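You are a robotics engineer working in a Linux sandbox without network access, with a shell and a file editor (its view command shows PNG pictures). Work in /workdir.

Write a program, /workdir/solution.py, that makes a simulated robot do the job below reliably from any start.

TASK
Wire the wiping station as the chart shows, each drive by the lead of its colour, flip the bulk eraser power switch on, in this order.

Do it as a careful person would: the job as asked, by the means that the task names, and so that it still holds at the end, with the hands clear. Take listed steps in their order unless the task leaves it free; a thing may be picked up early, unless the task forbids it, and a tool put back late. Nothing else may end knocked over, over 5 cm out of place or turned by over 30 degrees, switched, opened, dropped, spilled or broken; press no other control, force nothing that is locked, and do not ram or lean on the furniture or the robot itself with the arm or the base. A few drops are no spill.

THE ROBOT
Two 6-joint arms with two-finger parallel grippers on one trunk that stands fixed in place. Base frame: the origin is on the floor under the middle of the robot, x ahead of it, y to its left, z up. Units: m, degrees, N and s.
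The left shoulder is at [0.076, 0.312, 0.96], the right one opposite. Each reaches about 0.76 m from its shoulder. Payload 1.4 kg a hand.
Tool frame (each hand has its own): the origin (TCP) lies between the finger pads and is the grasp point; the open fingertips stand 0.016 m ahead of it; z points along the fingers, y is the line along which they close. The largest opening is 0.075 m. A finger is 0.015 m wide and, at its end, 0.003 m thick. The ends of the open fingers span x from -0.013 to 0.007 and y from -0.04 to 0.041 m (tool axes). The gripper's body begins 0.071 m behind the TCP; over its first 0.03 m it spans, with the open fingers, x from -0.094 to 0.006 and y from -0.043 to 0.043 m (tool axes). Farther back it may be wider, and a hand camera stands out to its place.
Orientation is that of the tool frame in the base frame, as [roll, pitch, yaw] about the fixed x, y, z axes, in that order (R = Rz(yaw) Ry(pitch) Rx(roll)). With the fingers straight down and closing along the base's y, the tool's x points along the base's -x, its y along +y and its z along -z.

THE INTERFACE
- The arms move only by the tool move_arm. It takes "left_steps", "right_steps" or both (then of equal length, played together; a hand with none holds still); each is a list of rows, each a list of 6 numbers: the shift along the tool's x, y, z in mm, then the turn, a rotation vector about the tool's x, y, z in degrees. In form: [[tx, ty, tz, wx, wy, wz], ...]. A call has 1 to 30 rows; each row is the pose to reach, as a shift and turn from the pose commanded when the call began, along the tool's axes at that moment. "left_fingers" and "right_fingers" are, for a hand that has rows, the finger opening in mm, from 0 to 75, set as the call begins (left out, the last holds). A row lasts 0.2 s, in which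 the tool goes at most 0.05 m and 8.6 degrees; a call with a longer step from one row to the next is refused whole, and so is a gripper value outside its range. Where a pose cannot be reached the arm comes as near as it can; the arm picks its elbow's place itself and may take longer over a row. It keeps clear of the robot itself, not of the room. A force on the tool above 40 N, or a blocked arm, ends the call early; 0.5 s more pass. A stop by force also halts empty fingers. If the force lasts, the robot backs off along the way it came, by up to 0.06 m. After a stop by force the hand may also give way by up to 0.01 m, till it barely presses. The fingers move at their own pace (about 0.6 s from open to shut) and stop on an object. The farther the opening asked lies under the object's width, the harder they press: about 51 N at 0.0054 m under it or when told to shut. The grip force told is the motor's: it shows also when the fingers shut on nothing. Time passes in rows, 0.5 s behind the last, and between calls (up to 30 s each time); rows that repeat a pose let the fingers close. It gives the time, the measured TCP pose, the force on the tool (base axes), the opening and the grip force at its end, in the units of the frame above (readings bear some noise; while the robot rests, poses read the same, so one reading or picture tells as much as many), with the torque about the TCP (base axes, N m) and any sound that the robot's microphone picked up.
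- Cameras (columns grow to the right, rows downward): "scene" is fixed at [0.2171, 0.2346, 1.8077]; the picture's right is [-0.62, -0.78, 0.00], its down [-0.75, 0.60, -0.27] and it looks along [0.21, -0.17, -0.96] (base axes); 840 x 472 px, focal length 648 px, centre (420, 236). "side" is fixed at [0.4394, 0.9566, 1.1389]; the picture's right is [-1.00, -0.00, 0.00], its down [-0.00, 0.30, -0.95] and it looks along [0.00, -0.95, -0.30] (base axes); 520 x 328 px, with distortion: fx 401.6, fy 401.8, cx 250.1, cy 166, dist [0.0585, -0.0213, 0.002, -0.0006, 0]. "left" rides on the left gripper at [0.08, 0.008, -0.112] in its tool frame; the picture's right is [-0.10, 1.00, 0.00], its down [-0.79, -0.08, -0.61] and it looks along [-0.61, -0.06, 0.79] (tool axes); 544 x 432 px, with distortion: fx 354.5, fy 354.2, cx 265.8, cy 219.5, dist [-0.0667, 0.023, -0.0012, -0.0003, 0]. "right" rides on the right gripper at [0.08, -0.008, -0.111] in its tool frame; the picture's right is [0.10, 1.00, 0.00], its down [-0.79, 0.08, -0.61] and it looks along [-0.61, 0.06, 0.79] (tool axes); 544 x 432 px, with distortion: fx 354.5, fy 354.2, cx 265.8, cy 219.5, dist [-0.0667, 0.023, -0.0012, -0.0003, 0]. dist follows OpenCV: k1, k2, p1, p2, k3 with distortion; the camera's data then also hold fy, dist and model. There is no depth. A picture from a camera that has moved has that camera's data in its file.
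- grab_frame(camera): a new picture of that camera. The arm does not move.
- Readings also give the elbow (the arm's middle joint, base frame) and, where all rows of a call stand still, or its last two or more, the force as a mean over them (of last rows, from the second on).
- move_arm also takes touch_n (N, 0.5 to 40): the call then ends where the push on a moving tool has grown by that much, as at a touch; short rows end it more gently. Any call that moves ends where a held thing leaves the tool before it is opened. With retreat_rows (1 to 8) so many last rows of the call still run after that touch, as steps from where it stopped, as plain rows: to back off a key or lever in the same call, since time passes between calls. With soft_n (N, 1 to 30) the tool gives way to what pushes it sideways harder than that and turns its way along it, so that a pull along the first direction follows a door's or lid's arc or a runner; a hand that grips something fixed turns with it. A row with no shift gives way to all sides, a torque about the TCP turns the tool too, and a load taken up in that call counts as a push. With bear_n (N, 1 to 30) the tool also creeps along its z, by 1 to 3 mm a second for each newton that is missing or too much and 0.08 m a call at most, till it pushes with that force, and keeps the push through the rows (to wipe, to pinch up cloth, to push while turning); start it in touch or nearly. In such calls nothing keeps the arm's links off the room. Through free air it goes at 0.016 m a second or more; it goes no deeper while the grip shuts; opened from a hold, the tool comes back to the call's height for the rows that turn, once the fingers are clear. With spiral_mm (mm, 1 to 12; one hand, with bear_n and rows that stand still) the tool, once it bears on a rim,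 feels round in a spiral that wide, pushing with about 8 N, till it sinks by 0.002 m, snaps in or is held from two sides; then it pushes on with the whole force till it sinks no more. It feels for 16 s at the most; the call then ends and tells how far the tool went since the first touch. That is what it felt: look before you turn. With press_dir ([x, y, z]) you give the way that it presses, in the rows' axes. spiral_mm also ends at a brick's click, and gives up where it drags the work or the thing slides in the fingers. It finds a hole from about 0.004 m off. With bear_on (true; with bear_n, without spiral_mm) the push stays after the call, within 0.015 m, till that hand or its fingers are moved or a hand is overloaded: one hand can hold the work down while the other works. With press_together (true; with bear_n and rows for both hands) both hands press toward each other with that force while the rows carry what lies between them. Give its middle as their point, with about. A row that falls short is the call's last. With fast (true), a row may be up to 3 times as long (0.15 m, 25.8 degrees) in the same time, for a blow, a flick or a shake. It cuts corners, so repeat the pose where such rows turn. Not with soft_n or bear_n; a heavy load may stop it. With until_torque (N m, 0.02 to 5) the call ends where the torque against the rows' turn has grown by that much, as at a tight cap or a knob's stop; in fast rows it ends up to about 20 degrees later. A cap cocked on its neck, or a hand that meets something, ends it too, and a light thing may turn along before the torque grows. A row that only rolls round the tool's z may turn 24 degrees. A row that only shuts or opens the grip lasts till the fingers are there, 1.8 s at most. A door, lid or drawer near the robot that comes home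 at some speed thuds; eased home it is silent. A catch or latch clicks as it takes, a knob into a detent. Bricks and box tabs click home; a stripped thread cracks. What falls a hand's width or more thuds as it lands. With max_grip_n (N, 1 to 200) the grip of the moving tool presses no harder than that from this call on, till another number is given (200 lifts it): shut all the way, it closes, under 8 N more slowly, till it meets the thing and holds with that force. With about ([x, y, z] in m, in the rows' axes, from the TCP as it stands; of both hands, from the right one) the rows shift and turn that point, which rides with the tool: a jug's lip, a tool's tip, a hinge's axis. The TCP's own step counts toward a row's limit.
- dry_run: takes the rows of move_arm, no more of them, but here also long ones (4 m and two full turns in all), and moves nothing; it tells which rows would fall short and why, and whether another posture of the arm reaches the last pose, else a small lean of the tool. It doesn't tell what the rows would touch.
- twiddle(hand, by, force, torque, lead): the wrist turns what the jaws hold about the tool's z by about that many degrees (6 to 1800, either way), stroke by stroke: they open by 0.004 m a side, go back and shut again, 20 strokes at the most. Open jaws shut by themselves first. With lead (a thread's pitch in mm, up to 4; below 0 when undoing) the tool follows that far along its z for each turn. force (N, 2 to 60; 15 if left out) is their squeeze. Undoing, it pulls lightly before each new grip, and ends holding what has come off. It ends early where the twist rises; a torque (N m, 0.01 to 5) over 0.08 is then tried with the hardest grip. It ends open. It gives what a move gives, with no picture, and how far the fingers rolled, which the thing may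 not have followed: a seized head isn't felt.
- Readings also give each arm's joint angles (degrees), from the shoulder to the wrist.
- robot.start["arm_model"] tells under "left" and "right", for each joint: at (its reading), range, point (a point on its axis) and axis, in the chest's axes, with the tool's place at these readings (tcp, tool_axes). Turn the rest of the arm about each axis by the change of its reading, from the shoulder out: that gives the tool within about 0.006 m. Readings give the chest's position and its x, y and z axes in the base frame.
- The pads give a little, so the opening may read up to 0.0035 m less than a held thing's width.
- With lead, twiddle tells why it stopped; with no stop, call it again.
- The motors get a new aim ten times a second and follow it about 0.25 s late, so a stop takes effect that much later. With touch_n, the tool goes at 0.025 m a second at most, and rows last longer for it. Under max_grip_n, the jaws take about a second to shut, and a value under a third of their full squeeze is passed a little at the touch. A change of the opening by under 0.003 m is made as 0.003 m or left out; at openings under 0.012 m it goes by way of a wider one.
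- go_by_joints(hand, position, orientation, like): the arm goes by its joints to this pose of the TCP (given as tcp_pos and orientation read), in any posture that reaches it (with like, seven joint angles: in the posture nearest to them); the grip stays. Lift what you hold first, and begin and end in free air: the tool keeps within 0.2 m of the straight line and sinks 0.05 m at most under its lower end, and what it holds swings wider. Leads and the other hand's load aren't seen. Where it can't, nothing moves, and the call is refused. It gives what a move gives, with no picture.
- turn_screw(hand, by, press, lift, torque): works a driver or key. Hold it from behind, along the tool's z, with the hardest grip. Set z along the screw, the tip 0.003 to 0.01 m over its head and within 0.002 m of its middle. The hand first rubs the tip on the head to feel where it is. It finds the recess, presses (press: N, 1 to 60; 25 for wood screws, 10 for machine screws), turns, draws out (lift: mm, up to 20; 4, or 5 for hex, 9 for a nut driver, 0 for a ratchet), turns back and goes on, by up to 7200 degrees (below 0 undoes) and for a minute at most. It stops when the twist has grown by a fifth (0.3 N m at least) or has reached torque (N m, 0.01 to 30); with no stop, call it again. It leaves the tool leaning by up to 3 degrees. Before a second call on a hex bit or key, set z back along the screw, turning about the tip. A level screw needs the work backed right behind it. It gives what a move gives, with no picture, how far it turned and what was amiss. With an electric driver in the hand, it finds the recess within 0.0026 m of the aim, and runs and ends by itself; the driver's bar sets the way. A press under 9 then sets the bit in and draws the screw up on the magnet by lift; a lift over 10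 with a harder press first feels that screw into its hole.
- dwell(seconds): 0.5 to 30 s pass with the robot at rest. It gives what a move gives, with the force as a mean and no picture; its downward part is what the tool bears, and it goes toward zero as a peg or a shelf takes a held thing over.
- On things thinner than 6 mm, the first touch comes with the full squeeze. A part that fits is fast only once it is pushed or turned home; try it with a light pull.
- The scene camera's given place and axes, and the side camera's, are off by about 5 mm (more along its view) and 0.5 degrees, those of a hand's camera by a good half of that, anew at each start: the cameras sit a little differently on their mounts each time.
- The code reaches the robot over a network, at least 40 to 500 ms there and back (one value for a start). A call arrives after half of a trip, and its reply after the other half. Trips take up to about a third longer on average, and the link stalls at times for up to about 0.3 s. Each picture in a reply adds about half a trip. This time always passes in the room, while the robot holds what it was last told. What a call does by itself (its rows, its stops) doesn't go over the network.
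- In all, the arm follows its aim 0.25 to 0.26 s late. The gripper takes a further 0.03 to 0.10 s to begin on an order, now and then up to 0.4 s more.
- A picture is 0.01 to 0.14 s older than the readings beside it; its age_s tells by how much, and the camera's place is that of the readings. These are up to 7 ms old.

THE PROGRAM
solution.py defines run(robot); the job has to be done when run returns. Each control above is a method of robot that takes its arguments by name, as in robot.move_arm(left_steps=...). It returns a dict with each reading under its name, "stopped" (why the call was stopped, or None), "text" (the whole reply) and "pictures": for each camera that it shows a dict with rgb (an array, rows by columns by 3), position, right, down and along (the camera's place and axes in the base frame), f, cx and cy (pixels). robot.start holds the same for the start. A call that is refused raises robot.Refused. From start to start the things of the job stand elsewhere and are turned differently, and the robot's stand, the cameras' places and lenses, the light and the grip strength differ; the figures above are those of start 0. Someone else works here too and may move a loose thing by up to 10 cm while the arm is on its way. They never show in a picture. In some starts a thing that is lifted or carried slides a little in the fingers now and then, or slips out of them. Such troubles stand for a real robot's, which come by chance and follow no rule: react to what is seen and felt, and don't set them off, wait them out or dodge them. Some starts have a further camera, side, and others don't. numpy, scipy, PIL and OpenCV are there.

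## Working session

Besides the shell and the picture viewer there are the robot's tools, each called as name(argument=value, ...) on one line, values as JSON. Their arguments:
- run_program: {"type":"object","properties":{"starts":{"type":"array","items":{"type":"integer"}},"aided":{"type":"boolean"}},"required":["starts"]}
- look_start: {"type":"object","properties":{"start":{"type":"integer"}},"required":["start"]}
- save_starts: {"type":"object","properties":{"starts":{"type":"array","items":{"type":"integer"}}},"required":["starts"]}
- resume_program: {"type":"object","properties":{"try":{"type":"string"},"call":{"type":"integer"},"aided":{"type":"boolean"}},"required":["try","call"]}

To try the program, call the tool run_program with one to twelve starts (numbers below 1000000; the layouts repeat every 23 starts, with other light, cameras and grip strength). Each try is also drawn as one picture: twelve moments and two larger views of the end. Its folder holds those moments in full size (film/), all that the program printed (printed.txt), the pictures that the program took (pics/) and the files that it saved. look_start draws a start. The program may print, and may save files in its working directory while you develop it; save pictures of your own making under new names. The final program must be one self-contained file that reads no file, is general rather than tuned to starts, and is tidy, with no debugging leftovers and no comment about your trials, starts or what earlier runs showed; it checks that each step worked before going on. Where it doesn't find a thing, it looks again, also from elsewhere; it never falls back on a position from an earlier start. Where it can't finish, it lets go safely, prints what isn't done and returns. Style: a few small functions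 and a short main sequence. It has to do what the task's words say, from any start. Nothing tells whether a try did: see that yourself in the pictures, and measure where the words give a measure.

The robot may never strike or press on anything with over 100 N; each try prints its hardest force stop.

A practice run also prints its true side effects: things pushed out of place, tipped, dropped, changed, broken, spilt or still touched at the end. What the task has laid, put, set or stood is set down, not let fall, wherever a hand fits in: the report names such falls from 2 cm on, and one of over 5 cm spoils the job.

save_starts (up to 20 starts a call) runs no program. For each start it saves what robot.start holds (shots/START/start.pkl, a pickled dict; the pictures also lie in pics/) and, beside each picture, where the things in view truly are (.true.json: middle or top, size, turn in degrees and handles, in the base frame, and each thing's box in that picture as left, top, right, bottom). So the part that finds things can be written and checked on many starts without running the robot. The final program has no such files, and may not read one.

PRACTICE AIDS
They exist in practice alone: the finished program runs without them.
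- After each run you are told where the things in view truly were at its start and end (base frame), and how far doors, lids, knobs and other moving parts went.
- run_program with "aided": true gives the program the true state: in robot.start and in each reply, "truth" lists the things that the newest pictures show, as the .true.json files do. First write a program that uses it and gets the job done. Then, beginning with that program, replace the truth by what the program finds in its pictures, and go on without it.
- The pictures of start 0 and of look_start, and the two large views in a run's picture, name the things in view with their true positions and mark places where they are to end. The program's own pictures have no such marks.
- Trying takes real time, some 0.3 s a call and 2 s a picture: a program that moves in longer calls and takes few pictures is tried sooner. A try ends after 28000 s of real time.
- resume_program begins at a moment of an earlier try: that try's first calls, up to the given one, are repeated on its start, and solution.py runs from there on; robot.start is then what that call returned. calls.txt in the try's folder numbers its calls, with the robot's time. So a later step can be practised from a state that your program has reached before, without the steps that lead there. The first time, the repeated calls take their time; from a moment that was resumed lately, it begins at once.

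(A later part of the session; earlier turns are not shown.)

```bash
cd /workdir && cat core.py
```

```text
from contextlib import suppress
import numpy as np
import cv2
from scipy.spatial.transform import Rotation

SIDES = ("left", "right")
SIGN = {"left": 1, "right": -1}
OTHER = {"left": "right", "right": "left"}
TABLE = 0.74


def rot(*degrees):
    return Rotation.from_rotvec(np.ravel(degrees), degrees=True).as_matrix()


def turn_of(R):
    return Rotation.from_matrix(R[:3, :3]).as_rotvec(degrees=True)


def frame(p=(0, 0, 0), R=np.eye(3)):
    T = np.eye(4)
    T[:3, :3], T[:3, 3] = R, p
    return T


def at(T, points):
    return np.asarray(points) @ T[:3, :3].T + T[:3, 3]


def up(T, dz):
    return frame([0, 0, dz]) @ T


inv = np.linalg.inv
norm = np.linalg.norm
DOWN = np.diag([-1.0, 1, -1])


def tool(p, yaw, lean):
    """Tool pose with the fingers leaning from straight down toward the heading yaw."""
    return frame(p, rot(0, 0, yaw) @ rot(0, -lean, 0) @ DOWN)


WRIST = np.array([-0.044, 0, -0.1663])
UPPER, FORE, NECK = 0.264, np.array([0.245, 0, 0.06]), 0.074
BEND = np.degrees(np.arctan2(FORE[2], FORE[0]))
LOW = np.array([-140, -88, BEND, -88, -88, -118])
HIGH = np.array([140, 118, 175, 88, 88, 118])
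STIFFNESS = np.array([80, 80, 80, 10, 10, 10])
FRICTION = np.array([0.35, 0.7, 1.0, 1.55, 1.2, 1.35])
STICTION = np.array([0.45, 1.1, -1.0, 1.1, 0.9, 1.2])


def base(side):
    return np.array([0.06, 0.3 * SIGN[side], 0.96])


def forward(side, q):
    fore, neck = q[1] + q[2] - 90, q[1] + q[2] + q[3] - 180
    wrist = [0.02, 0, 0] + rot(0, q[1], 0)[:, 2] * UPPER + rot(0, fore, 0) @ FORE - rot(0, neck, 0)[:, 2] * NECK
    R = Rotation.from_euler("ZYX", [q[0], neck, q[4]], degrees=True).as_matrix() @ rot(0, 0, q[5]) @ DOWN
    return frame(base(side) + rot(0, 0, q[0]) @ wrist - R @ WRIST, R)


def joints(side, T):
    """Joint angles for a tool pose; where it is too far away, those of the stretched arm."""
    wrist = at(T, WRIST) - base(side)
    pan = np.degrees(np.arctan2(wrist[1], wrist[0]))
    neck, roll, spin = Rotation.from_matrix(rot(0, 0, -pan) @ T[:3, :3] @ DOWN).as_euler("YXZ")
    out, high = np.hypot(*wrist[:2]) - 0.02 + NECK * np.sin(neck), wrist[2] + NECK * np.cos(neck)
    fore = norm(FORE)
    cos = np.clip((out ** 2 + high ** 2 - UPPER ** 2 - fore ** 2) / (2 * UPPER * fore), -1, 0.997)
    elbow = np.arccos(cos)
    lift = np.arctan2(out, high) - np.arctan2(fore * np.sin(elbow), UPPER + fore * cos)
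    return np.r_[pan, np.degrees([lift, elbow, neck - lift - elbow, roll, spin]) + [0, BEND, 180 - BEND, 0, 0]]


def slack(side, T):
    """Degrees left to the nearest joint limit."""
    q = joints(side, T)
    return np.minimum(q - LOW, HIGH - q).min()


def pushing(side, T, point, force):
    """Joint aims with which the soft arm stays at T and exerts force at a point of the tool."""
    q = joints(side, T)
    lever = [(at(forward(side, q + 0.01 * e), point) - at(T, point)) / np.radians(0.01) for e in np.eye(6)]
    return q + np.degrees(np.array(lever) @ force / STIFFNESS)


def read_pose(state, side):
    return frame(state[side + "_tcp_pos"], Rotation.from_euler("xyz", state[side + "_orientation"], degrees=True).as_matrix())


class Rig:
    """The robot, with how far its joints lie off their readings, and the joint angles that each arm was last told."""

    def __init__(self, robot):
        self.robot, self.state, self.aim, self.heard = robot, robot.start, {}, ""
        self.offset = {side: np.zeros(6) for side in SIDES}
        for side in SIDES:
            self.anchor(side)

    def correct(self, offsets):
        self.aim = {side: self.aim[side] - self.offset[side] + offsets[side] for side in SIDES}
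        self.offset = offsets

    def corrected(self, side, T):
        return forward(side, joints(side, T) + self.offset[side])

    def pose(self, side):
        return self.corrected(side, read_pose(self.state, side))

    def aimed(self, side):
        return forward(side, self.aim[side])

    def width(self, side):
        return self.state[side + "_grip_width"]

    def anchor(self, side):
        """Tells the arm to be where it is, so that its aim is known."""
        self.aim[side] = joints(side, self.pose(side))
        with suppress(self.robot.Refused):
            self.state = self.robot.go_by_joints(hand=side, position=self.state[side + "_tcp_pos"],
                                                 orientation=self.state[side + "_orientation"])

    def steps(self, side, rows):
        """The arm's own form of rows of joint angles, of which the last becomes its aim."""
        told = np.clip(np.array(rows) - self.offset[side], LOW + [1, 1, 3, 1, 1, 1], HIGH - 1)
        begin, self.aim[side] = forward(side, self.aim[side] - self.offset[side]), told[-1] + self.offset[side]
        return [np.r_[S[:3, 3] * 1000, turn_of(S)].tolist() for S in (inv(begin) @ forward(side, q) for q in told)]

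    def play(self, paths, fingers=None):
        """Runs rows of joint angles for one or both arms; False if the robot stopped early."""
        count = max(map(len, paths.values()))
        for first in range(0, count, 30):
            call = {side + "_fingers": mm for side, mm in (fingers or {}).items() if first == 0}
            for side, path in paths.items():
                call[side + "_steps"] = self.steps(side, (list(path) + [path[-1]] * count)[first:min(first + 30, count)])
            try:
                self.state = self.robot.move_arm(fast=True, **call)
            except self.robot.Refused:
                self.state = dict(self.state, stopped="refused", heard=None)
            self.heard += str(self.state.get("heard") or "")
            if self.state["stopped"] or "out of reach" in self.state["text"]:
                for side in paths:
                    self.anchor(side)
                return False
        return True

    def path(self, side, poses, speed=0.4):
        """Rows that ease through the poses at about this top speed."""
        knots = np.array([self.aim[side]] + [joints(side, T) for T in poses])
        fine = np.concatenate([np.linspace(a, b, 12, endpoint=False) for a, b in zip(knots, knots[1:])] + [knots[-1:]])
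        places = [forward(side, q) for q in fine]
        steps = [max(norm(a[:3, 3] - b[:3, 3]), norm(turn_of(inv(a) @ b)) * 0.0055, 1e-6)
                 for a, b in zip(places, places[1:])]
        way = np.r_[0, np.cumsum(steps)]
        count = int(np.ceil(way[-1] / (0.2 * speed) * 1.3))
        t = np.arange(1, count + 1) / count
        done = (t - 0.3 * np.sin(2 * np.pi * t) / (2 * np.pi)) * way[-1]
        return list(np.array([np.interp(done, way, q) for q in fine.T]).T)

    def move(self, side, *poses, speed=0.4, fingers=None, settle=False):
        rows = self.path(side, poses, speed)
        if settle:
            rows += shake(rows[-1])
        return self.play({side: rows}, None if fingers is None else {side: fingers})

    def grip(self, side, mm):
        self.play({side: [self.aim[side]]}, {side: mm})
        return self.width(side)


def shake(q):
    """A dying shake about q, which frees the joints from their stiction."""
    return [q + a * STICTION for a in (1.4, 1.4, -1.2, -1.2, 1.0, 1.0, -0.8, -0.8, 0.6, 0.6, 0)]
```

```bash
cd /workdir && sed -n 1,330p job.py
```

```text
from plug import *
from leads import *
from chart import *

GRIP = np.array([-0.0038, 0, 0.0117])
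LEAN = 59
HANG = np.array([0.395, 0.03, 0.875])
SEARCH = np.array([[0, 0, 0], [0, 0, 1], [-3, 0, 2], [0, 3, -1], [3, 0, 3], [0, -3, -2], [0, 0, 0]]) / 100
PATIENCE = 2400


def heading_of(T):
    return np.degrees(np.arctan2(-T[0, 1], T[1, 1]))


def lean_of(T):
    return np.degrees(np.arctan2(norm(T[:2, 2]), -T[2, 2]))


def grasp(point, heading, back=0.0, rise=0.0, lean=LEAN):
    """The tool's pose for holding an upright plug at this point, or back from there and above."""
    return tool(point + rot(0, 0, heading) @ [-back, 0, rise], heading, lean) @ frame(-GRIP)


HELD = inv(grasp(np.zeros(3), 0))


class Lost(Exception):
    """A hand has lost its end of the lead, or has to take it anew."""

    def __init__(self, side):
        self.side = side


class Arms(Rig):
    """The rig with its hand cameras, calibrated on the fingers, and with what the hands hold."""

    def __init__(self, robot):
        self.told, self.mount, self.holds = {}, {}, {}
        for side in SIDES:
            picture, hand = robot.start["pictures"][side], read_pose(robot.start, side)
            self.told[side] = inv(hand) @ placed(picture)
            view = View(picture, hand, self.told[side])
            view.free[330:] = 0
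            hand = fit([view], fingers(robot.start[side + "_grip_width"]), hand, [0.003, 0.003, 0.004] + [0.3] * 3, (25, 8, 3))[0]
            self.mount[side] = inv(hand) @ placed(picture)
        super().__init__(robot)

    def play(self, paths, fingers=None):
        for side in fingers or {}:
            self.holds.pop(side, None)
        done = super().play(paths, fingers)
        for side, thing in list(self.holds.items()):
            if self.width(side) < {"cable": 0.0003, "plug": 0.013}[thing]:
                print("SLIPPED", side, thing, self.width(side))  #D
                del self.holds[side]
                raise Lost(side)
        return done

    def wait(self, seconds):
        self.state = self.robot.dwell(seconds=seconds)

    def lag(self, side):
        """How far the hand is held above its aim."""
        return self.pose(side)[2, 3] - self.aimed(side)[2, 3]

    def look(self, side):
        picture = self.robot.grab_frame(camera=side)["pictures"][side]
        return View(picture, self.corrected(side, placed(picture) @ inv(self.told[side])), self.mount[side], self.width(side))

    def look_past_fingers(self, side, T):
        """One view from T, put together from a picture with shut and one with open fingers."""
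        self.play({side: self.path(side, [T]) + [joints(side, T)] * 2}, {side: 0})
        shut = self.look(side)
        self.grip(side, 75)
        view = self.look(side)
        both, fill = shut.free * view.free > 0, shut.free > view.free
        view.rgb[fill], view.free[fill] = shut.rgb[fill] * view.rgb[both].mean(0) / shut.rgb[both].mean(0), 1
        return view

    def together(self, poses, speed=0.3):
        """Moves both arms through their poses in the same time."""
        paths = {side: np.array(self.path(side, poses[side], speed)) for side in poses}
        count = max(map(len, paths.values()))
        for side, path in paths.items():
            rows, times = np.r_[[self.aim[side]], path], np.linspace(0, len(path), count + 1)[1:]
            paths[side] = list(np.array([np.interp(times, range(len(rows)), q) for q in rows.T]).T)
        return self.play(paths)


def home(side):
    return tool([0.3, 0.28 * SIGN[side], 1.04], 0, 30)


def leave_start(arms):
    """Brings both hands home, over whatever stands beside the table."""
    ways = {side: [home(side)] for side in SIDES}
    for side in SIDES:
        y = arms.pose(side)[1, 3]
        if abs(y) > 0.5:
            ways[side][:0] = tool([0.25, y, 1.13], 15 * SIGN[side], 55), up(home(side), 0.06)
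    arms.together(ways, 0.4)


def watching(point, heading, distance=0.09):
    return grasp(point, heading, distance, distance, 45)


class Station:
    """The poses of the rack and, in its axes, of the hub, what goes where, and what is plugged in."""

    def __init__(self):
        self.rack, self.hub, self.drives, self.ports, self.seated = None, None, None, None, set()

    def find(self, arms, side):
        """Finds the rack and the hub from above; gives the view that shows them, or None."""
        for point in ((0.37, 0.04, 0.96), (0.35, 0.08, 0.97), (0.38, 0, 0.95), (0.36, 0.04, 1.0)):
            view = arms.look_past_fingers(side, tool(point, 0, 22))
            rack, order, quality = find_rack(view)
            hub, digits = find_hub(view, rack @ frame([-0.105, 0, -0.0755]), (0.04, 0.07))
            print("survey", side, rack[:3, 3], turn_of(rack), order, quality, (inv(rack) @ hub)[:3, 3], turn_of(hub), digits)  #D
            if quality > 0.7 and digits >= 5:
                self.rack, self.hub, self.drives = rack, inv(rack) @ hub, order
                return view

    def sights(self, arms, side):
        """An arm's joint readings in three postures, each with the hand's pose as seen in the rack's axes."""
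        view, s = self.find(arms, side), SIGN[side]
        if view is None:
            return []
        seen = [(view, self.rack)]
        for T in (watching(HANG, -55 * s), grasp(self.rack[:3, 3] + [-0.08, 0, 0.06], 20 * s)):
            arms.move(side, T)
            view = arms.look(side)
            rack, quality = fit([view], rack_parts(self.drives), self.rack, [0.012] * 3 + [3] * 3, (60, 40, 20, 8, 3))
            print("  sight", rack[:3, 3], turn_of(rack), quality)  #D
            seen += [(view, rack)] * int(quality > 0.7)
        return [(side, joints(side, view.hand), inv(rack) @ view.hand) for view, rack in seen]

    def survey(self, arms):
        """Reads the chart, and finds the station and by it the errors of the joints' readings."""
        for attempt in range(3):
            sights = []
            for side in SIDES:
                sights += self.sights(arms, side)
                for y, yaw in np.array([(0.05, 0), (0.15, -10)]) * SIGN[side]:
                    self.ports = self.ports or read_chart(arms.look_past_fingers(side, tool([0.43, y, 1.07], yaw, 40)))
                arms.move(side, home(side))
            offsets, rack, misfit = calibrate(sights)
            print("CALIBRATED", offsets, rack[:3, 3], turn_of(rack), misfit, len(sights), self.ports)  #D
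            if self.ports and len(sights) >= 6 - attempt and misfit < 3 + attempt:
                arms.correct(offsets)
                self.rack, self.table = rack, rack[2, 3] - 0.104
                return True
        return False

    def socket(self, colour, end):
        if end == "drive":
            return self.rack @ frame(DRIVES[self.drives.index(colour)])
        return self.rack @ self.hub @ frame(PORTS[self.ports.index(colour)])

    def refit(self, view, end, clear=False):
        """Corrects the station's pose from a close view of the drives and of the hub's digits; from a clear one, the hub's too."""
        rack, quality = fit([view], rack_parts(self.drives), self.rack, [0.005] * 3 + [1.5] * 3, (30, 15, 8, 3))
        if clear and quality < 0.5:
            rack, quality = fit([view], rack_parts(self.drives), self.rack, [0.015] * 3 + [3] * 3, (60, 40, 20, 8, 3))
        self.dbg = f"{quality:.2f} {(rack[:3, 3] * 1000).round(1)} {turn_of(rack).round(1)}"  #D
        if quality > 0.5:
            self.rack = rack
        if end == "hub" and clear:
            hub = find_hub(view, self.rack @ self.hub, (0.02, 0.018))[0]
            hub, digits = fit_digits(view, hub, [0.005, 0.005, 0.003, 0.3, 0.1, 1.5])
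            self.dbg += f" n{digits} {((hub - self.rack @ self.hub)[:3, 3] * 1000).round(1)}"  #D
            if digits >= 3:
                self.hub = inv(self.rack) @ hub
        elif end == "hub":
            hub, digits = fit_digits(view, self.rack @ self.hub, [0.001 if quality > 0.5 else 0.003] * 3 + [0.15, 0.1, 0.3])
            self.dbg += f" n{digits} {((hub - self.rack @ self.hub)[:3, 3] * 1000).round(1)}"  #D
            self.rack = hub @ inv(self.hub)


def touch_table(arms, side, T):
    """Lowers the fingertips to T and on until the table holds them back, and gives its height."""
    give = T[2, 3] - forward(side, pushing(side, T, FINGERTIP, [0, 0, -8]))[2, 3]
    for depth in (0.003, 0.009, 0.015):
        arms.move(side, up(T, -give - depth), speed=0.06)
        if arms.lag(side) > 0.85 * give + 0.001:
            break
    return min(at(arms.pose(side), [[0.006, 0, 0.016], [-0.007, 0, 0.016]])[:, 2])


def pinch(arms, side, plan):
    """Takes a lead by its cable and lifts it a little."""
    opening, trim = float(np.clip(2000 * plan.room - 18, 14, 36)), np.zeros(3)
    arms.move(side, up(plan.pose, 0.1), up(plan.pose, 0.05), fingers=75)
    view = arms.look(side)
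    T = aim_pinch(view, plan)
    for attempt in range(3):
        if T is None:
            break
        arms.move(side, frame(trim) @ up(T, 0.02), fingers=opening, settle=plan.room < 0.02)
        height, now = touch_table(arms, side, frame(trim) @ T), arms.pose(side)
        T = aim_pinch(view, plan._replace(pose=up(T, height - at(T, FINGERTIP)[2])))
        if T is None:
            break
        off = at(inv(now), T[:3, 3])
        print("  touch", round(height, 4), "off", off, opening)  #D
        if abs(off[1]) * 1000 > max(opening / 2 - 7, 3) and attempt < 2:
            trim += now[:3, 1] * off[1] * [0.8, 0.8, 0]
            arms.move(side, up(now, 0.02))
            continue
        arms.play({side: [joints(side, up(arms.aimed(side), -0.004))] * 3}, {side: 0})
        arms.move(side, up(now, 0.06), speed=0.15)
        print("  pinched", arms.width(side))  #D
        if 0.0003 < arms.width(side) < 0.0045:
            arms.holds[side] = "cable"
            return True
        arms.move(side, up(now, 0.01))
        arms.grip(side, opening)
        break
    arms.move(side, up(plan.pose, 0.07))
    return False


def lay_down(arms, side, station, fast=False):
    """Lays what a hand may still hold on the table: at its side, or before the hub if it is fast in a drive."""
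    print("LAY DOWN", side)  #D
    arms.holds.pop(side, None)
    s, z = SIGN[side], min(arms.aimed(side)[2, 3], 1.08)
    x, far, near = (station.rack[0, 3] - 0.2, 0, 0) if fast else (0.43, 0.33 * s, 0.24 * s)
    high = tool([x, 0.04 + far, z], 0, np.interp(z, (0.85, 1.08), (10, 50)))
    arms.move(side, high, tool([x, 0.04 + near, station.table + 0.03], 0, 20), speed=0.2)
    arms.grip(side, 40)
    arms.move(side, up(arms.aimed(side), 0.1), home(side))


def pick_lead(arms, station, colours, sides):
    """Looks over the table until a hand has pinched one of these leads behind a plug; gives the hand and the pinch."""
    missed = []
    for x, y in ((0.49, 0.35), (0.42, 0.2), (0.55, 0.33)):
        for side in list(sides):
            s = SIGN[side]
            for attempt in range(4):
                view = arms.look_past_fingers(side, tool([x, 0.04 + y * s, 0.93], -90 * s, -8))
                middle = [x + 0.03, 0.04 + (y - 0.12) * s, station.table + 0.003]
                plan = plan_pinch(side, view, middle, colours, station.rack, station.rack @ station.hub, missed)
                if not plan:
                    sides.reverse()
                    break
                print("plan", side, plan.colour, plan.pose[:3, 3], plan.way, round(plan.room, 3), np.round(plan_pinch.dbg[:3], 1))  #D
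                if pinch(arms, side, plan):
                    if plan.way:
                        return side, plan
                    lay_down(arms, side, station)
                missed.append(at(plan.pose, FINGERTIP))
                arms.move(side, tool([0.45, 0.04 + y * s, 0.93], 0, 0))
            arms.move(side, home(side))
    return None, None


def find_held(views):
    """The pose in the hand of a plug that the fingers have centred: its blank face and its tip show how high it sits."""
    grid = sheet((-0.0044, -0.036), (0.0045, 0.026), 0.0002)[..., [2, 0, 1]] + EDGE * [1, 0, 0]
    shades = [np.sqrt(sample(view.rgb, view.pixels(at(view.hand @ HELD, grid)))).mean(0) for view in views]
    edges = np.exp(np.mean([np.log(norm(gaussian_filter1d(shade, 1, 0, 1), axis=1) + 0.01) for shade in shades], 0)) ** 0.5
    near = maximum_filter1d(edges, 7)
    score = lambda k: near[k] + near[k + 42] + 0.5 * near[k + 162] - 4 * edges[k + 58:k + 150].mean() - edges[k + 7:k + 35].mean()
    end = max(range(8, 140), key=score)
    end += edges[end - 6:end + 7].argmax() - 6
    return HELD @ frame([0, 0, grid[0, end, 2] - EDGE[2]])


def facing(side, plug):
    """The heading, of the two, at which this hand takes the plug by its narrow sides."""
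    return (heading_of(plug) + 55 * SIGN[side] + 90) % 180 - 90 - 55 * SIGN[side]


def present(arms, side, plug):
    """Turns and shifts the other hand if this one cannot take the plug that hangs from it; True if it did."""
    other, s = OTHER[side], SIGN[side]
    moves = [frame(HANG, rot(0, 0, turn)) @ frame(-plug[:3, 3]) for turn in range(-90, 91, 5)]
    strain = lambda M: abs(facing(side, M @ plug) + 50 * s)
    holding = lambda T: abs(heading_of(T) - 45 * s) + 20 * max(4 - slack(other, T), 0)
    move = min(moves, key=lambda M: max(strain(M), holding(M @ arms.aimed(other))) + 0.3 * strain(M))
    if strain(np.eye(4)) < max(35, strain(move) + 12) and norm(plug[:3, 3] - HANG) < 0.055:
        return False
    print("  present", turn_of(move), HANG - plug[:3, 3])  #D
    arms.together({other: [move @ arms.aimed(other)], side: [watching(HANG, heading_of(arms.aimed(side)))]}, 0.15)
    return True


def spot(arms, side, colour):
    """The pose of the hanging plug, from looks in two directions; None if it does not show."""
    headings, swinging = [3 - 100 * SIGN[side], 3 - 43 * SIGN[side]], True
    for attempt, shift in enumerate(SEARCH):
        seen = []
        for heading in headings:
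            turn = np.linspace(heading_of(arms.aimed(side)), heading, 4)[1:]
            arms.move(side, *[watching(HANG + shift, angle) for angle in turn], fingers=75)
            if swinging:
                arms.wait(3)
            view, swinging = arms.look(side), False
            found, quality = find_plug(view, colour, frame(HANG + shift), 0.075, 42)
            print("  hang", found[:3, 3], round(facing(side, found)), round(180 - lean_of(found)), np.round(find_plug.dbg, 2), arms.robot.tag, arms.robot.near(colour, found))  #D
            seen += [(view, found)] * int(quality > 1.4)
        headings.reverse()
        if len(seen) == 2:
            plug, miss = cross_plug(*zip(*seen), colour)
            print("  cross", plug[:3, 3], round(facing(side, plug)), turn_of(rot(0, 0, -facing(side, plug)) @ plug[:3, :3] @ rot(0, 0, 180 * (abs(facing(side, plug) - heading_of(plug)) % 360 > 90))).round(), round(miss * 1000, 1))  #D
            if miss < 0.004 + 0.001 * attempt:
                swinging = attempt < 5 and present(arms, side, plug)
                if not swinging:
                    return plug


def catching(side, plug, rise, lean):
    """The tool's pose for taking a hanging plug: it follows the plug's tilt to the side, and a marked one ahead or back."""
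    heading = facing(side, plug)
    x, y, z = rot(0, 0, -heading) @ plug[:3, 2]
    roll, pitch = np.degrees(np.arctan2([-y, x], z))
    turns = [rot(0, 0, heading) @ rot(a, 0, 0) @ rot(0, np.clip(pitch - np.clip(pitch, -2, 5), -10, 10), 0) for a in np.linspace(np.clip(roll, -35, 35), 0, 6)]
    return max((frame(plug[:3, 3], R) @ grasp(np.zeros(3), 0, -0.0045, rise, lean) for R in turns), key=lambda T: min(slack(side, T), 5))


def catch(arms, side, colour):
    """Takes the plug that hangs from the other hand."""
    lean, rise = LEAN + 1, 0.003 if arms.holds[OTHER[side]] == "cable" else 0.005
    for attempt in range(5):
        plug = spot(arms, side, colour)
        if plug is None:
```

```bash
cd /workdir && sed -n 330,640p job.py
```

```text
        if plug is None:
            break
        T, heading = catching(side, plug, rise, lean), facing(side, plug)
        before = frame(rot(0, 0, heading) @ [-0.055, 0, 0.01]) @ T
        arms.move(side, watching(plug[:3, 3], heading, 0.075), before, T, fingers=50, speed=0.25, settle=True)
        width = arms.grip(side, 0)
        view = arms.look(side)  #D
        print("CAUGHT", width, round((inv(HELD) @ find_held([view]))[2, 3] * 1000, 1), arms.robot.tag, (at(inv(view.hand @ HELD), plug[:3, 3]) * 1000).round(1), turn_of(inv(T) @ view.hand).round(1), arms.robot.near(colour, view.hand @ HELD))  #D
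        if 0.015 < width < 0.0165 + 0.0001 * attempt:
            arms.holds[side] = "plug"
            return True
        lean += 2 * (width > 0.02)
        arms.grip(side, 60)
        arms.move(side, before, speed=0.2)
    return False


def raised(side):
    """The pose in which the other end of a lead, held by a plug, hangs ready."""
    return grasp(HANG + [0.028, 0.035 * SIGN[side], 0.285], -70 * SIGN[side])


def ready(side):
    return grasp(HANG + [0.02, 0.09 * SIGN[side], 0.14], -30 * SIGN[side])


def hand_over(arms, side, plan):
    """From a pinched cable to the far plug in the other hand, with the near plug hanging from it."""
    other, s = OTHER[side], SIGN[side]
    place = lambda x, y, z, yaw, lean: tool(HANG + [x, y * s, z], yaw * s, lean)
    arms.move(side, tool([0.45, arms.aimed(side)[1, 3], 0.95], 0.6 * heading_of(plan.pose), 15), speed=0.3)
    top = 0.305 - plan.way
    arms.together({side: [place(0.01, 0.24, top, -10, 50), place(-0.035, 0.035, top, -50, 60)], other: [watching(HANG, 70 * s)]}, 0.25)
    if not catch(arms, other, plan.colour):
        return False
    arms.together({side: [place(0, 0.11, 0.15, -60, 60), place(-0.008, 0.012, plan.way + 0.005, -60, 70)],
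                   other: [place(0, -0.08, 0.13, 70, LEAN), raised(other)]}, 0.2)
    arms.grip(side, 75)
    return True


class Plugging:
    """A held plug at its socket. Places are those of its tip, in the socket's axes."""

    def __init__(self, arms, side, station, colour, end):
        self.arms, self.side, self.station, self.target = arms, side, station, (colour, end)
        self.held, self.socket = HELD, station.socket(colour, end)
        self.trim, self.level, self.pull = np.array([0, -0.001 * SIGN[side], 0]), 0, 4.2

    def pose(self, place, tilt=0):
        return self.socket @ frame(place, rot(0, tilt, 0)) @ frame(-TIP) @ inv(self.held)

    def place(self):
        return at(inv(self.socket) @ self.arms.pose(self.side) @ self.held, TIP)

    def row(self, place, force, going=(0, 0, 0), tilt=0):
        """Joint aims for exerting a force at a place, with what the joints' friction takes when the tip is on its way."""
        T = self.pose(place, tilt)
        way = joints(self.side, self.pose(place + 0.001 * np.array(going), tilt)) - joints(self.side, T)
        return pushing(self.side, T, at(self.held, TIP), self.socket[:3, :3] @ force) + FRICTION * np.tanh(way / 0.03)

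    def look(self, clear=False):
        view = self.arms.look(self.side)
        self.station.refit(view, self.target[1], clear)
        self.seen = inv(self.station.socket(*self.target)) @ view.hand
        print("  ", *self.target, self.arms.robot.tag, "q", self.station.dbg, "miss", (self.miss() * 1000).round(1), turn_of(self.seen @ self.held).round(1), self.arms.heard, self.arms.robot.near(self.target[0], view.hand @ self.held))  #D
        return view

    def miss(self):
        return at(self.seen @ self.held, TIP) - [0, 0, self.level]

    def entered(self):
        x, y, z = self.miss()
        return abs(x) < 0.012 and abs(y) < 0.003 and -0.012 < z < -0.0013

    def approach(self, *places):
        """Looks at the socket from these places, and gives the views."""
        views = []
        for place in places:
            self.arms.move(self.side, self.pose(place), speed=0.25)
            views.append(self.look(clear=True))
            self.socket = self.station.socket(*self.target)
        return views

    def gauge(self):
        """Measures how high the plug sits in the fingers."""
        self.held, self.level = find_held(self.approach((-0.04, 0, 0.035), (0.006, 0, 0.016))), 0
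        print("   held", (inv(HELD) @ self.held)[2, 3] * 1000, self.arms.width(self.side))  #D

    def land(self, place, first):
        """Sets the tip down. How high it first shows to stand tells how far ahead in the fingers it is."""
        aim = place + self.trim
        hover = self.arms.path(self.side, [self.pose(aim + [0, 0, 0.006])], 0.15)
        self.arms.play({self.side: hover + shake(hover[-1]) + [self.row(aim, [0, 0, -f], (0, 0, -1)) for f in (0, 2, 4, 4)]})
        view, shift = self.look(), np.zeros(3)
        if first and abs(self.miss()[2]) < 0.0014:
            ray = (at(self.held, EDGE) - at(inv(view.hand), view.eye[:3, 3])) * [1, 0, 1]
            shift = ray * np.clip(0.001 / norm(ray) - 0.85 * self.miss()[2] / (self.seen[2, :3] @ ray), -0.06, 0.06)
            self.held = frame(shift) @ self.held
            self.level = self.miss()[2]
            print("      shift", (self.seen[:3, :3] @ shift * 1000).round(1), "level", round(self.level * 1000, 1))  #D
        self.landed = aim + self.seen[:3, :3] @ shift
        error = (place - self.miss() + self.landed - aim) * [1, 1, 0]
        self.trim = np.clip(self.trim + error * (0.9 if first else 0.6), -0.012, 0.012)

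    def draw_back(self):
        """Drags the tip over the socket's mouth and presses; the next drag is stronger if this one falls short."""
        x = self.miss()[0]
        ways = np.r_[np.arange(0, x + 0.009, 0.0015), x + 0.009]
        rows = [self.row(self.landed - [way, 0, 0], [-self.pull, 0, -4], (-1, 0, 0)) for way in ways]
        presses = ((0.007, 7), (0.002, 10), (0, 10), (0, 10), (0, 4))
        self.arms.play({self.side: rows + [self.row(self.landed - [x + way, 0, 0], [0, 0, -f], (0, 0, -1)) for way, f in presses]})
        self.look()
        self.pull = min(self.pull + 0.7 * (self.miss()[0] > -0.003), 7)

    def enter(self, aside):
        """Sets the plug down behind the socket and draws it back until it drops in."""
        self.gauge()
        for attempt, behind in enumerate((0.009, 0.006, 0.006, 0.008, 0.006)):
            self.land(np.array([behind, aside, 0]), attempt == 0)
            x, y, z = self.miss()
            if not self.entered() and 0.002 < x < 0.014 and abs(y - aside) < 0.0012 and z > -0.003:
                self.draw_back()
            if self.entered():
                return True
        return False

    def grip_higher(self):
        """Moves the fingers up the entered plug, so that their tips do not hold it off the socket."""
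        arms, side, now = self.arms, self.side, self.arms.pose(self.side)
        arms.play({side: [joints(side, now)]}, {side: 26})
        for rise in (0.008, 0.011, 0.014):
            arms.move(side, up(now, rise), settle=True)
            if arms.pose(side)[2, 3] > now[2, 3] + 0.0035:
                break
        print("HIGHER", arms.pose(side)[:3, 3] - now[:3, 3])  #D
        self.held = inv(arms.pose(side)) @ now @ self.held
        arms.grip(side, 0)
        arms.holds[side] = "plug"

    def seat(self):
        """Pushes the entered plug home, rocking it, until it snaps in."""
        steps = ((0.5, 0), (1, 0), (1, 0), (1, 4), (1, 4), (1, -3), (1, -3), (0.5, 0), (0, 0), (0, 0))
        for force, too_high in ((18, 0.02), (22, 0.0015), (25, 0), (27, -0.003), (28, 0)):
            if "snap" in self.arms.heard or not self.entered():
                break
            if self.miss()[2] < -0.0035 and (inv(HELD) @ self.held)[2, 3] > too_high:
                self.grip_higher()
            place = self.place() - [0, 0, 0.002]
            self.arms.play({self.side: [self.row(place, [0, 0, -share * force], tilt=tilt) for share, tilt in steps]})
            print("SEAT", force, self.arms.heard)  #D
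            if "snap" not in self.arms.heard:
                self.look()
        return "snap" in self.arms.heard

    def pull_out(self, *forces):
        """Draws the plug out of the socket; False if it is fast."""
        for force in forces:
            place = self.place()
            steps = ((0, 0.5), (0, 1), (0, 1), (0, 1), (0.01, 0.5), (0.025, 0))
            self.arms.play({self.side: [self.row(place + [0, 0, z], [0, 0, share * force]) for z, share in steps]})
            print("PULL", force, self.place() - place, self.arms.heard)  #D
            if self.place()[2] > place[2] + 0.012:
                return True
        self.arms.move(self.side, self.pose(place))
        return False

    def leave(self):
        self.arms.play({self.side: [joints(self.side, self.arms.pose(self.side))]}, {self.side: 32})
        self.arms.move(self.side, self.pose((-0.035, 0, 0.002)), self.pose((-0.08, 0, 0.035)), home(self.side), speed=0.3)


def plug_in(arms, side, station, colour, end):
    """Puts the held plug into its socket and lets go of it."""
    plug, arms.heard = Plugging(arms, side, station, colour, end), ""
    for aside in (0, 0.0007, -0.0007):
        if plug.enter(aside) and plug.seat() or not plug.pull_out(7, 11) and plug.entered():
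            station.seated.add((colour, end))
            return plug.leave()
    raise Lost(side)


def beside(station, colour, side):
    """Where this hand waits with its end of a lead while the other works at the drive."""
    return grasp(station.socket(colour, "drive")[:3, 3] + [-0.045, 0.135 * SIGN[side], 0.12], -45 * SIGN[side], lean=55)


def unplug(arms, side, station, colour):
    """Takes a lead's plug out of its drive again."""
    print("UNPLUG", side, colour)  #D
    plug = Plugging(arms, side, station, colour, "drive")
    arms.move(side, plug.pose((-0.08, 0, 0.035)), fingers=36)
    plug.approach((-0.04, 0, 0.015), (-0.025, 0, 0))
    arms.move(side, plug.pose((0.003, 0, -0.005)), speed=0.15, settle=True)
    if 0.015 < arms.grip(side, 0) < 0.0175 and plug.pull_out(18, 27):
        arms.holds[side] = "plug"
        station.seated.remove((colour, "drive"))
    else:
        plug.leave()


def drive_hand(station, colour):
    """The hand that takes a lead's end to its drive, so that both ends are in easy reach."""
    reach = lambda side, end: slack(side, station.socket(colour, end) @ frame([0, 0, 0.03]) @ inv(HELD))
    return max(SIDES, key=lambda side: min(reach(side, "drive"), reach(OTHER[side], "hub")))


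def connect(arms, station, colour):
    """With one plug in each hand: the drive's end first, then the hub's."""
    side = drive_hand(station, colour)
    other = OTHER[side]
    drive, port = station.socket(colour, "drive")[:3, 3], station.socket(colour, "hub")[:3, 3]
    arms.together({side: [ready(side), grasp(drive + [-0.08, 0, 0.11], 0)],
                   other: [ready(other), beside(station, colour, other)]}, 0.25)
    plug_in(arms, side, station, colour, "drive")
    arms.move(other, grasp(port + [-0.07, 0, 0.13], 0), speed=0.25)
    plug_in(arms, other, station, colour, "hub")


def hang_again(arms, station, colour, side):
    """Lets this hand's end of the lead hang from the other hand once more; False if that hand has no plug."""
    other = OTHER[side]
    print("HANG AGAIN", side, arms.holds)  #D
    if side not in arms.holds:
        arms.grip(side, 40)
    if (colour, "drive") in station.seated:
        arms.move(side, up(arms.aimed(side), 0.04), ready(side), beside(station, colour, side))
        unplug(arms, other, station, colour)
    if arms.holds.get(other) != "plug":
        return False
    arms.together({k: [up(arms.aimed(k), 0.04), ready(k)] for k in SIDES}, 0.2)
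    arms.together({other: [raised(other)], side: [grasp(HANG, -60 * SIGN[side], 0, 0.02) if side in arms.holds else watching(HANG, -60 * SIGN[side])]}, 0.2)
    arms.grip(side, 75)
    return True


def wire(arms, station, side, plan):
    """From a pinched lead to both its ends in their sockets; where that fails, the hands let go of it."""
    for attempt in range(5):
        try:
            hanging = hang_again(arms, station, plan.colour, side) if attempt else hand_over(arms, side, plan)
            if hanging and catch(arms, side, plan.colour):
                arms.robot.check("both", arms, station, plan.colour, side)  #D
                return connect(arms, station, plan.colour)
            if (plan.colour, "drive") not in station.seated:
                break
        except Lost as lost:
            side = lost.side
    let_go(arms, station, (plan.colour, "drive") in station.seated)


def let_go(arms, station, fast):
    """Frees both hands, of which the last lays down what it holds: before the hub if the lead's other end is fast."""
    order, arms.holds = sorted(SIDES, key=lambda side: (side in arms.holds, arms.width(side) < 0.02)), {}
    arms.grip(order[0], 60)
    arms.move(order[0], arms.aimed(order[0]) @ frame([0, 0, -0.05]), home(order[0]))
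    lay_down(arms, order[1], station, fast)


def switch_on(arms, station):
    """Pushes the lever away from the robot, and looks whether it leans that way."""
    side = "right"
    hub = lambda: station.rack @ station.hub
    aim = lambda x, z=0.007: hub() @ tool(SWITCH + [x, 0, z], 0, 50) @ frame(-FINGERTIP)
    for force in (12, 18, 26):
        arms.move(side, aim(-0.06, 0.1), aim(-0.04, 0.02), fingers=0)
        station.refit(arms.look(side), "hub")
        arms.move(side, aim(-0.022), settle=True)
        arms.heard = ""  #D
        push = lambda share: pushing(side, aim(-0.008), FINGERTIP, hub()[:3, :3] @ [share * force, 0, -0.2 * share * force])
        arms.play({side: [push(share) for share in (0, 0.25, 0.5, 0.75, 1, 1, 1, 0.5, 0)]})
        arms.look(side)  #D
        arms.move(side, aim(-0.04, 0.025), aim(-0.06, 0.1))
        view = arms.look_past_fingers(side, tool([0.37, 0, 0.97], 0, 22))
        station.refit(view, "hub")
        print("SWITCH", force, arms.heard, station.dbg, switch_lean(view, hub()))  #D
        if switch_lean(view, hub()) > 0:
            break
    arms.move(side, home(side))
    return switch_lean(view, hub()) > 0


def run(robot):
    arms, station, sides = Arms(robot), Station(), list(SIDES)
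    sides = sides[::robot.first]  #D
    leave_start(arms)
    if not station.survey(arms):
        return print("Nothing done: the station or its chart was not found.")
    robot.check("cal", arms, station)  #D
    todo = lambda: [colour for colour in station.ports if (colour, "hub") not in station.seated]
    while todo() and arms.state["t"] < PATIENCE:
        side, plan = pick_lead(arms, station, [colour for colour in todo() if (colour, "drive") not in station.seated], sides)
        if not plan:
            break
        wire(arms, station, side, plan)
        robot.grab_frame(camera="scene"), robot.check("done", arms, station, plan.colour, side)  #D
    if todo():
        print("Not done: the leads", ", ".join(todo()), "are not wired, and the switch is still off.")
    elif not switch_on(arms, station):
        print("Not done: all leads are wired, but the switch is still off.")
```

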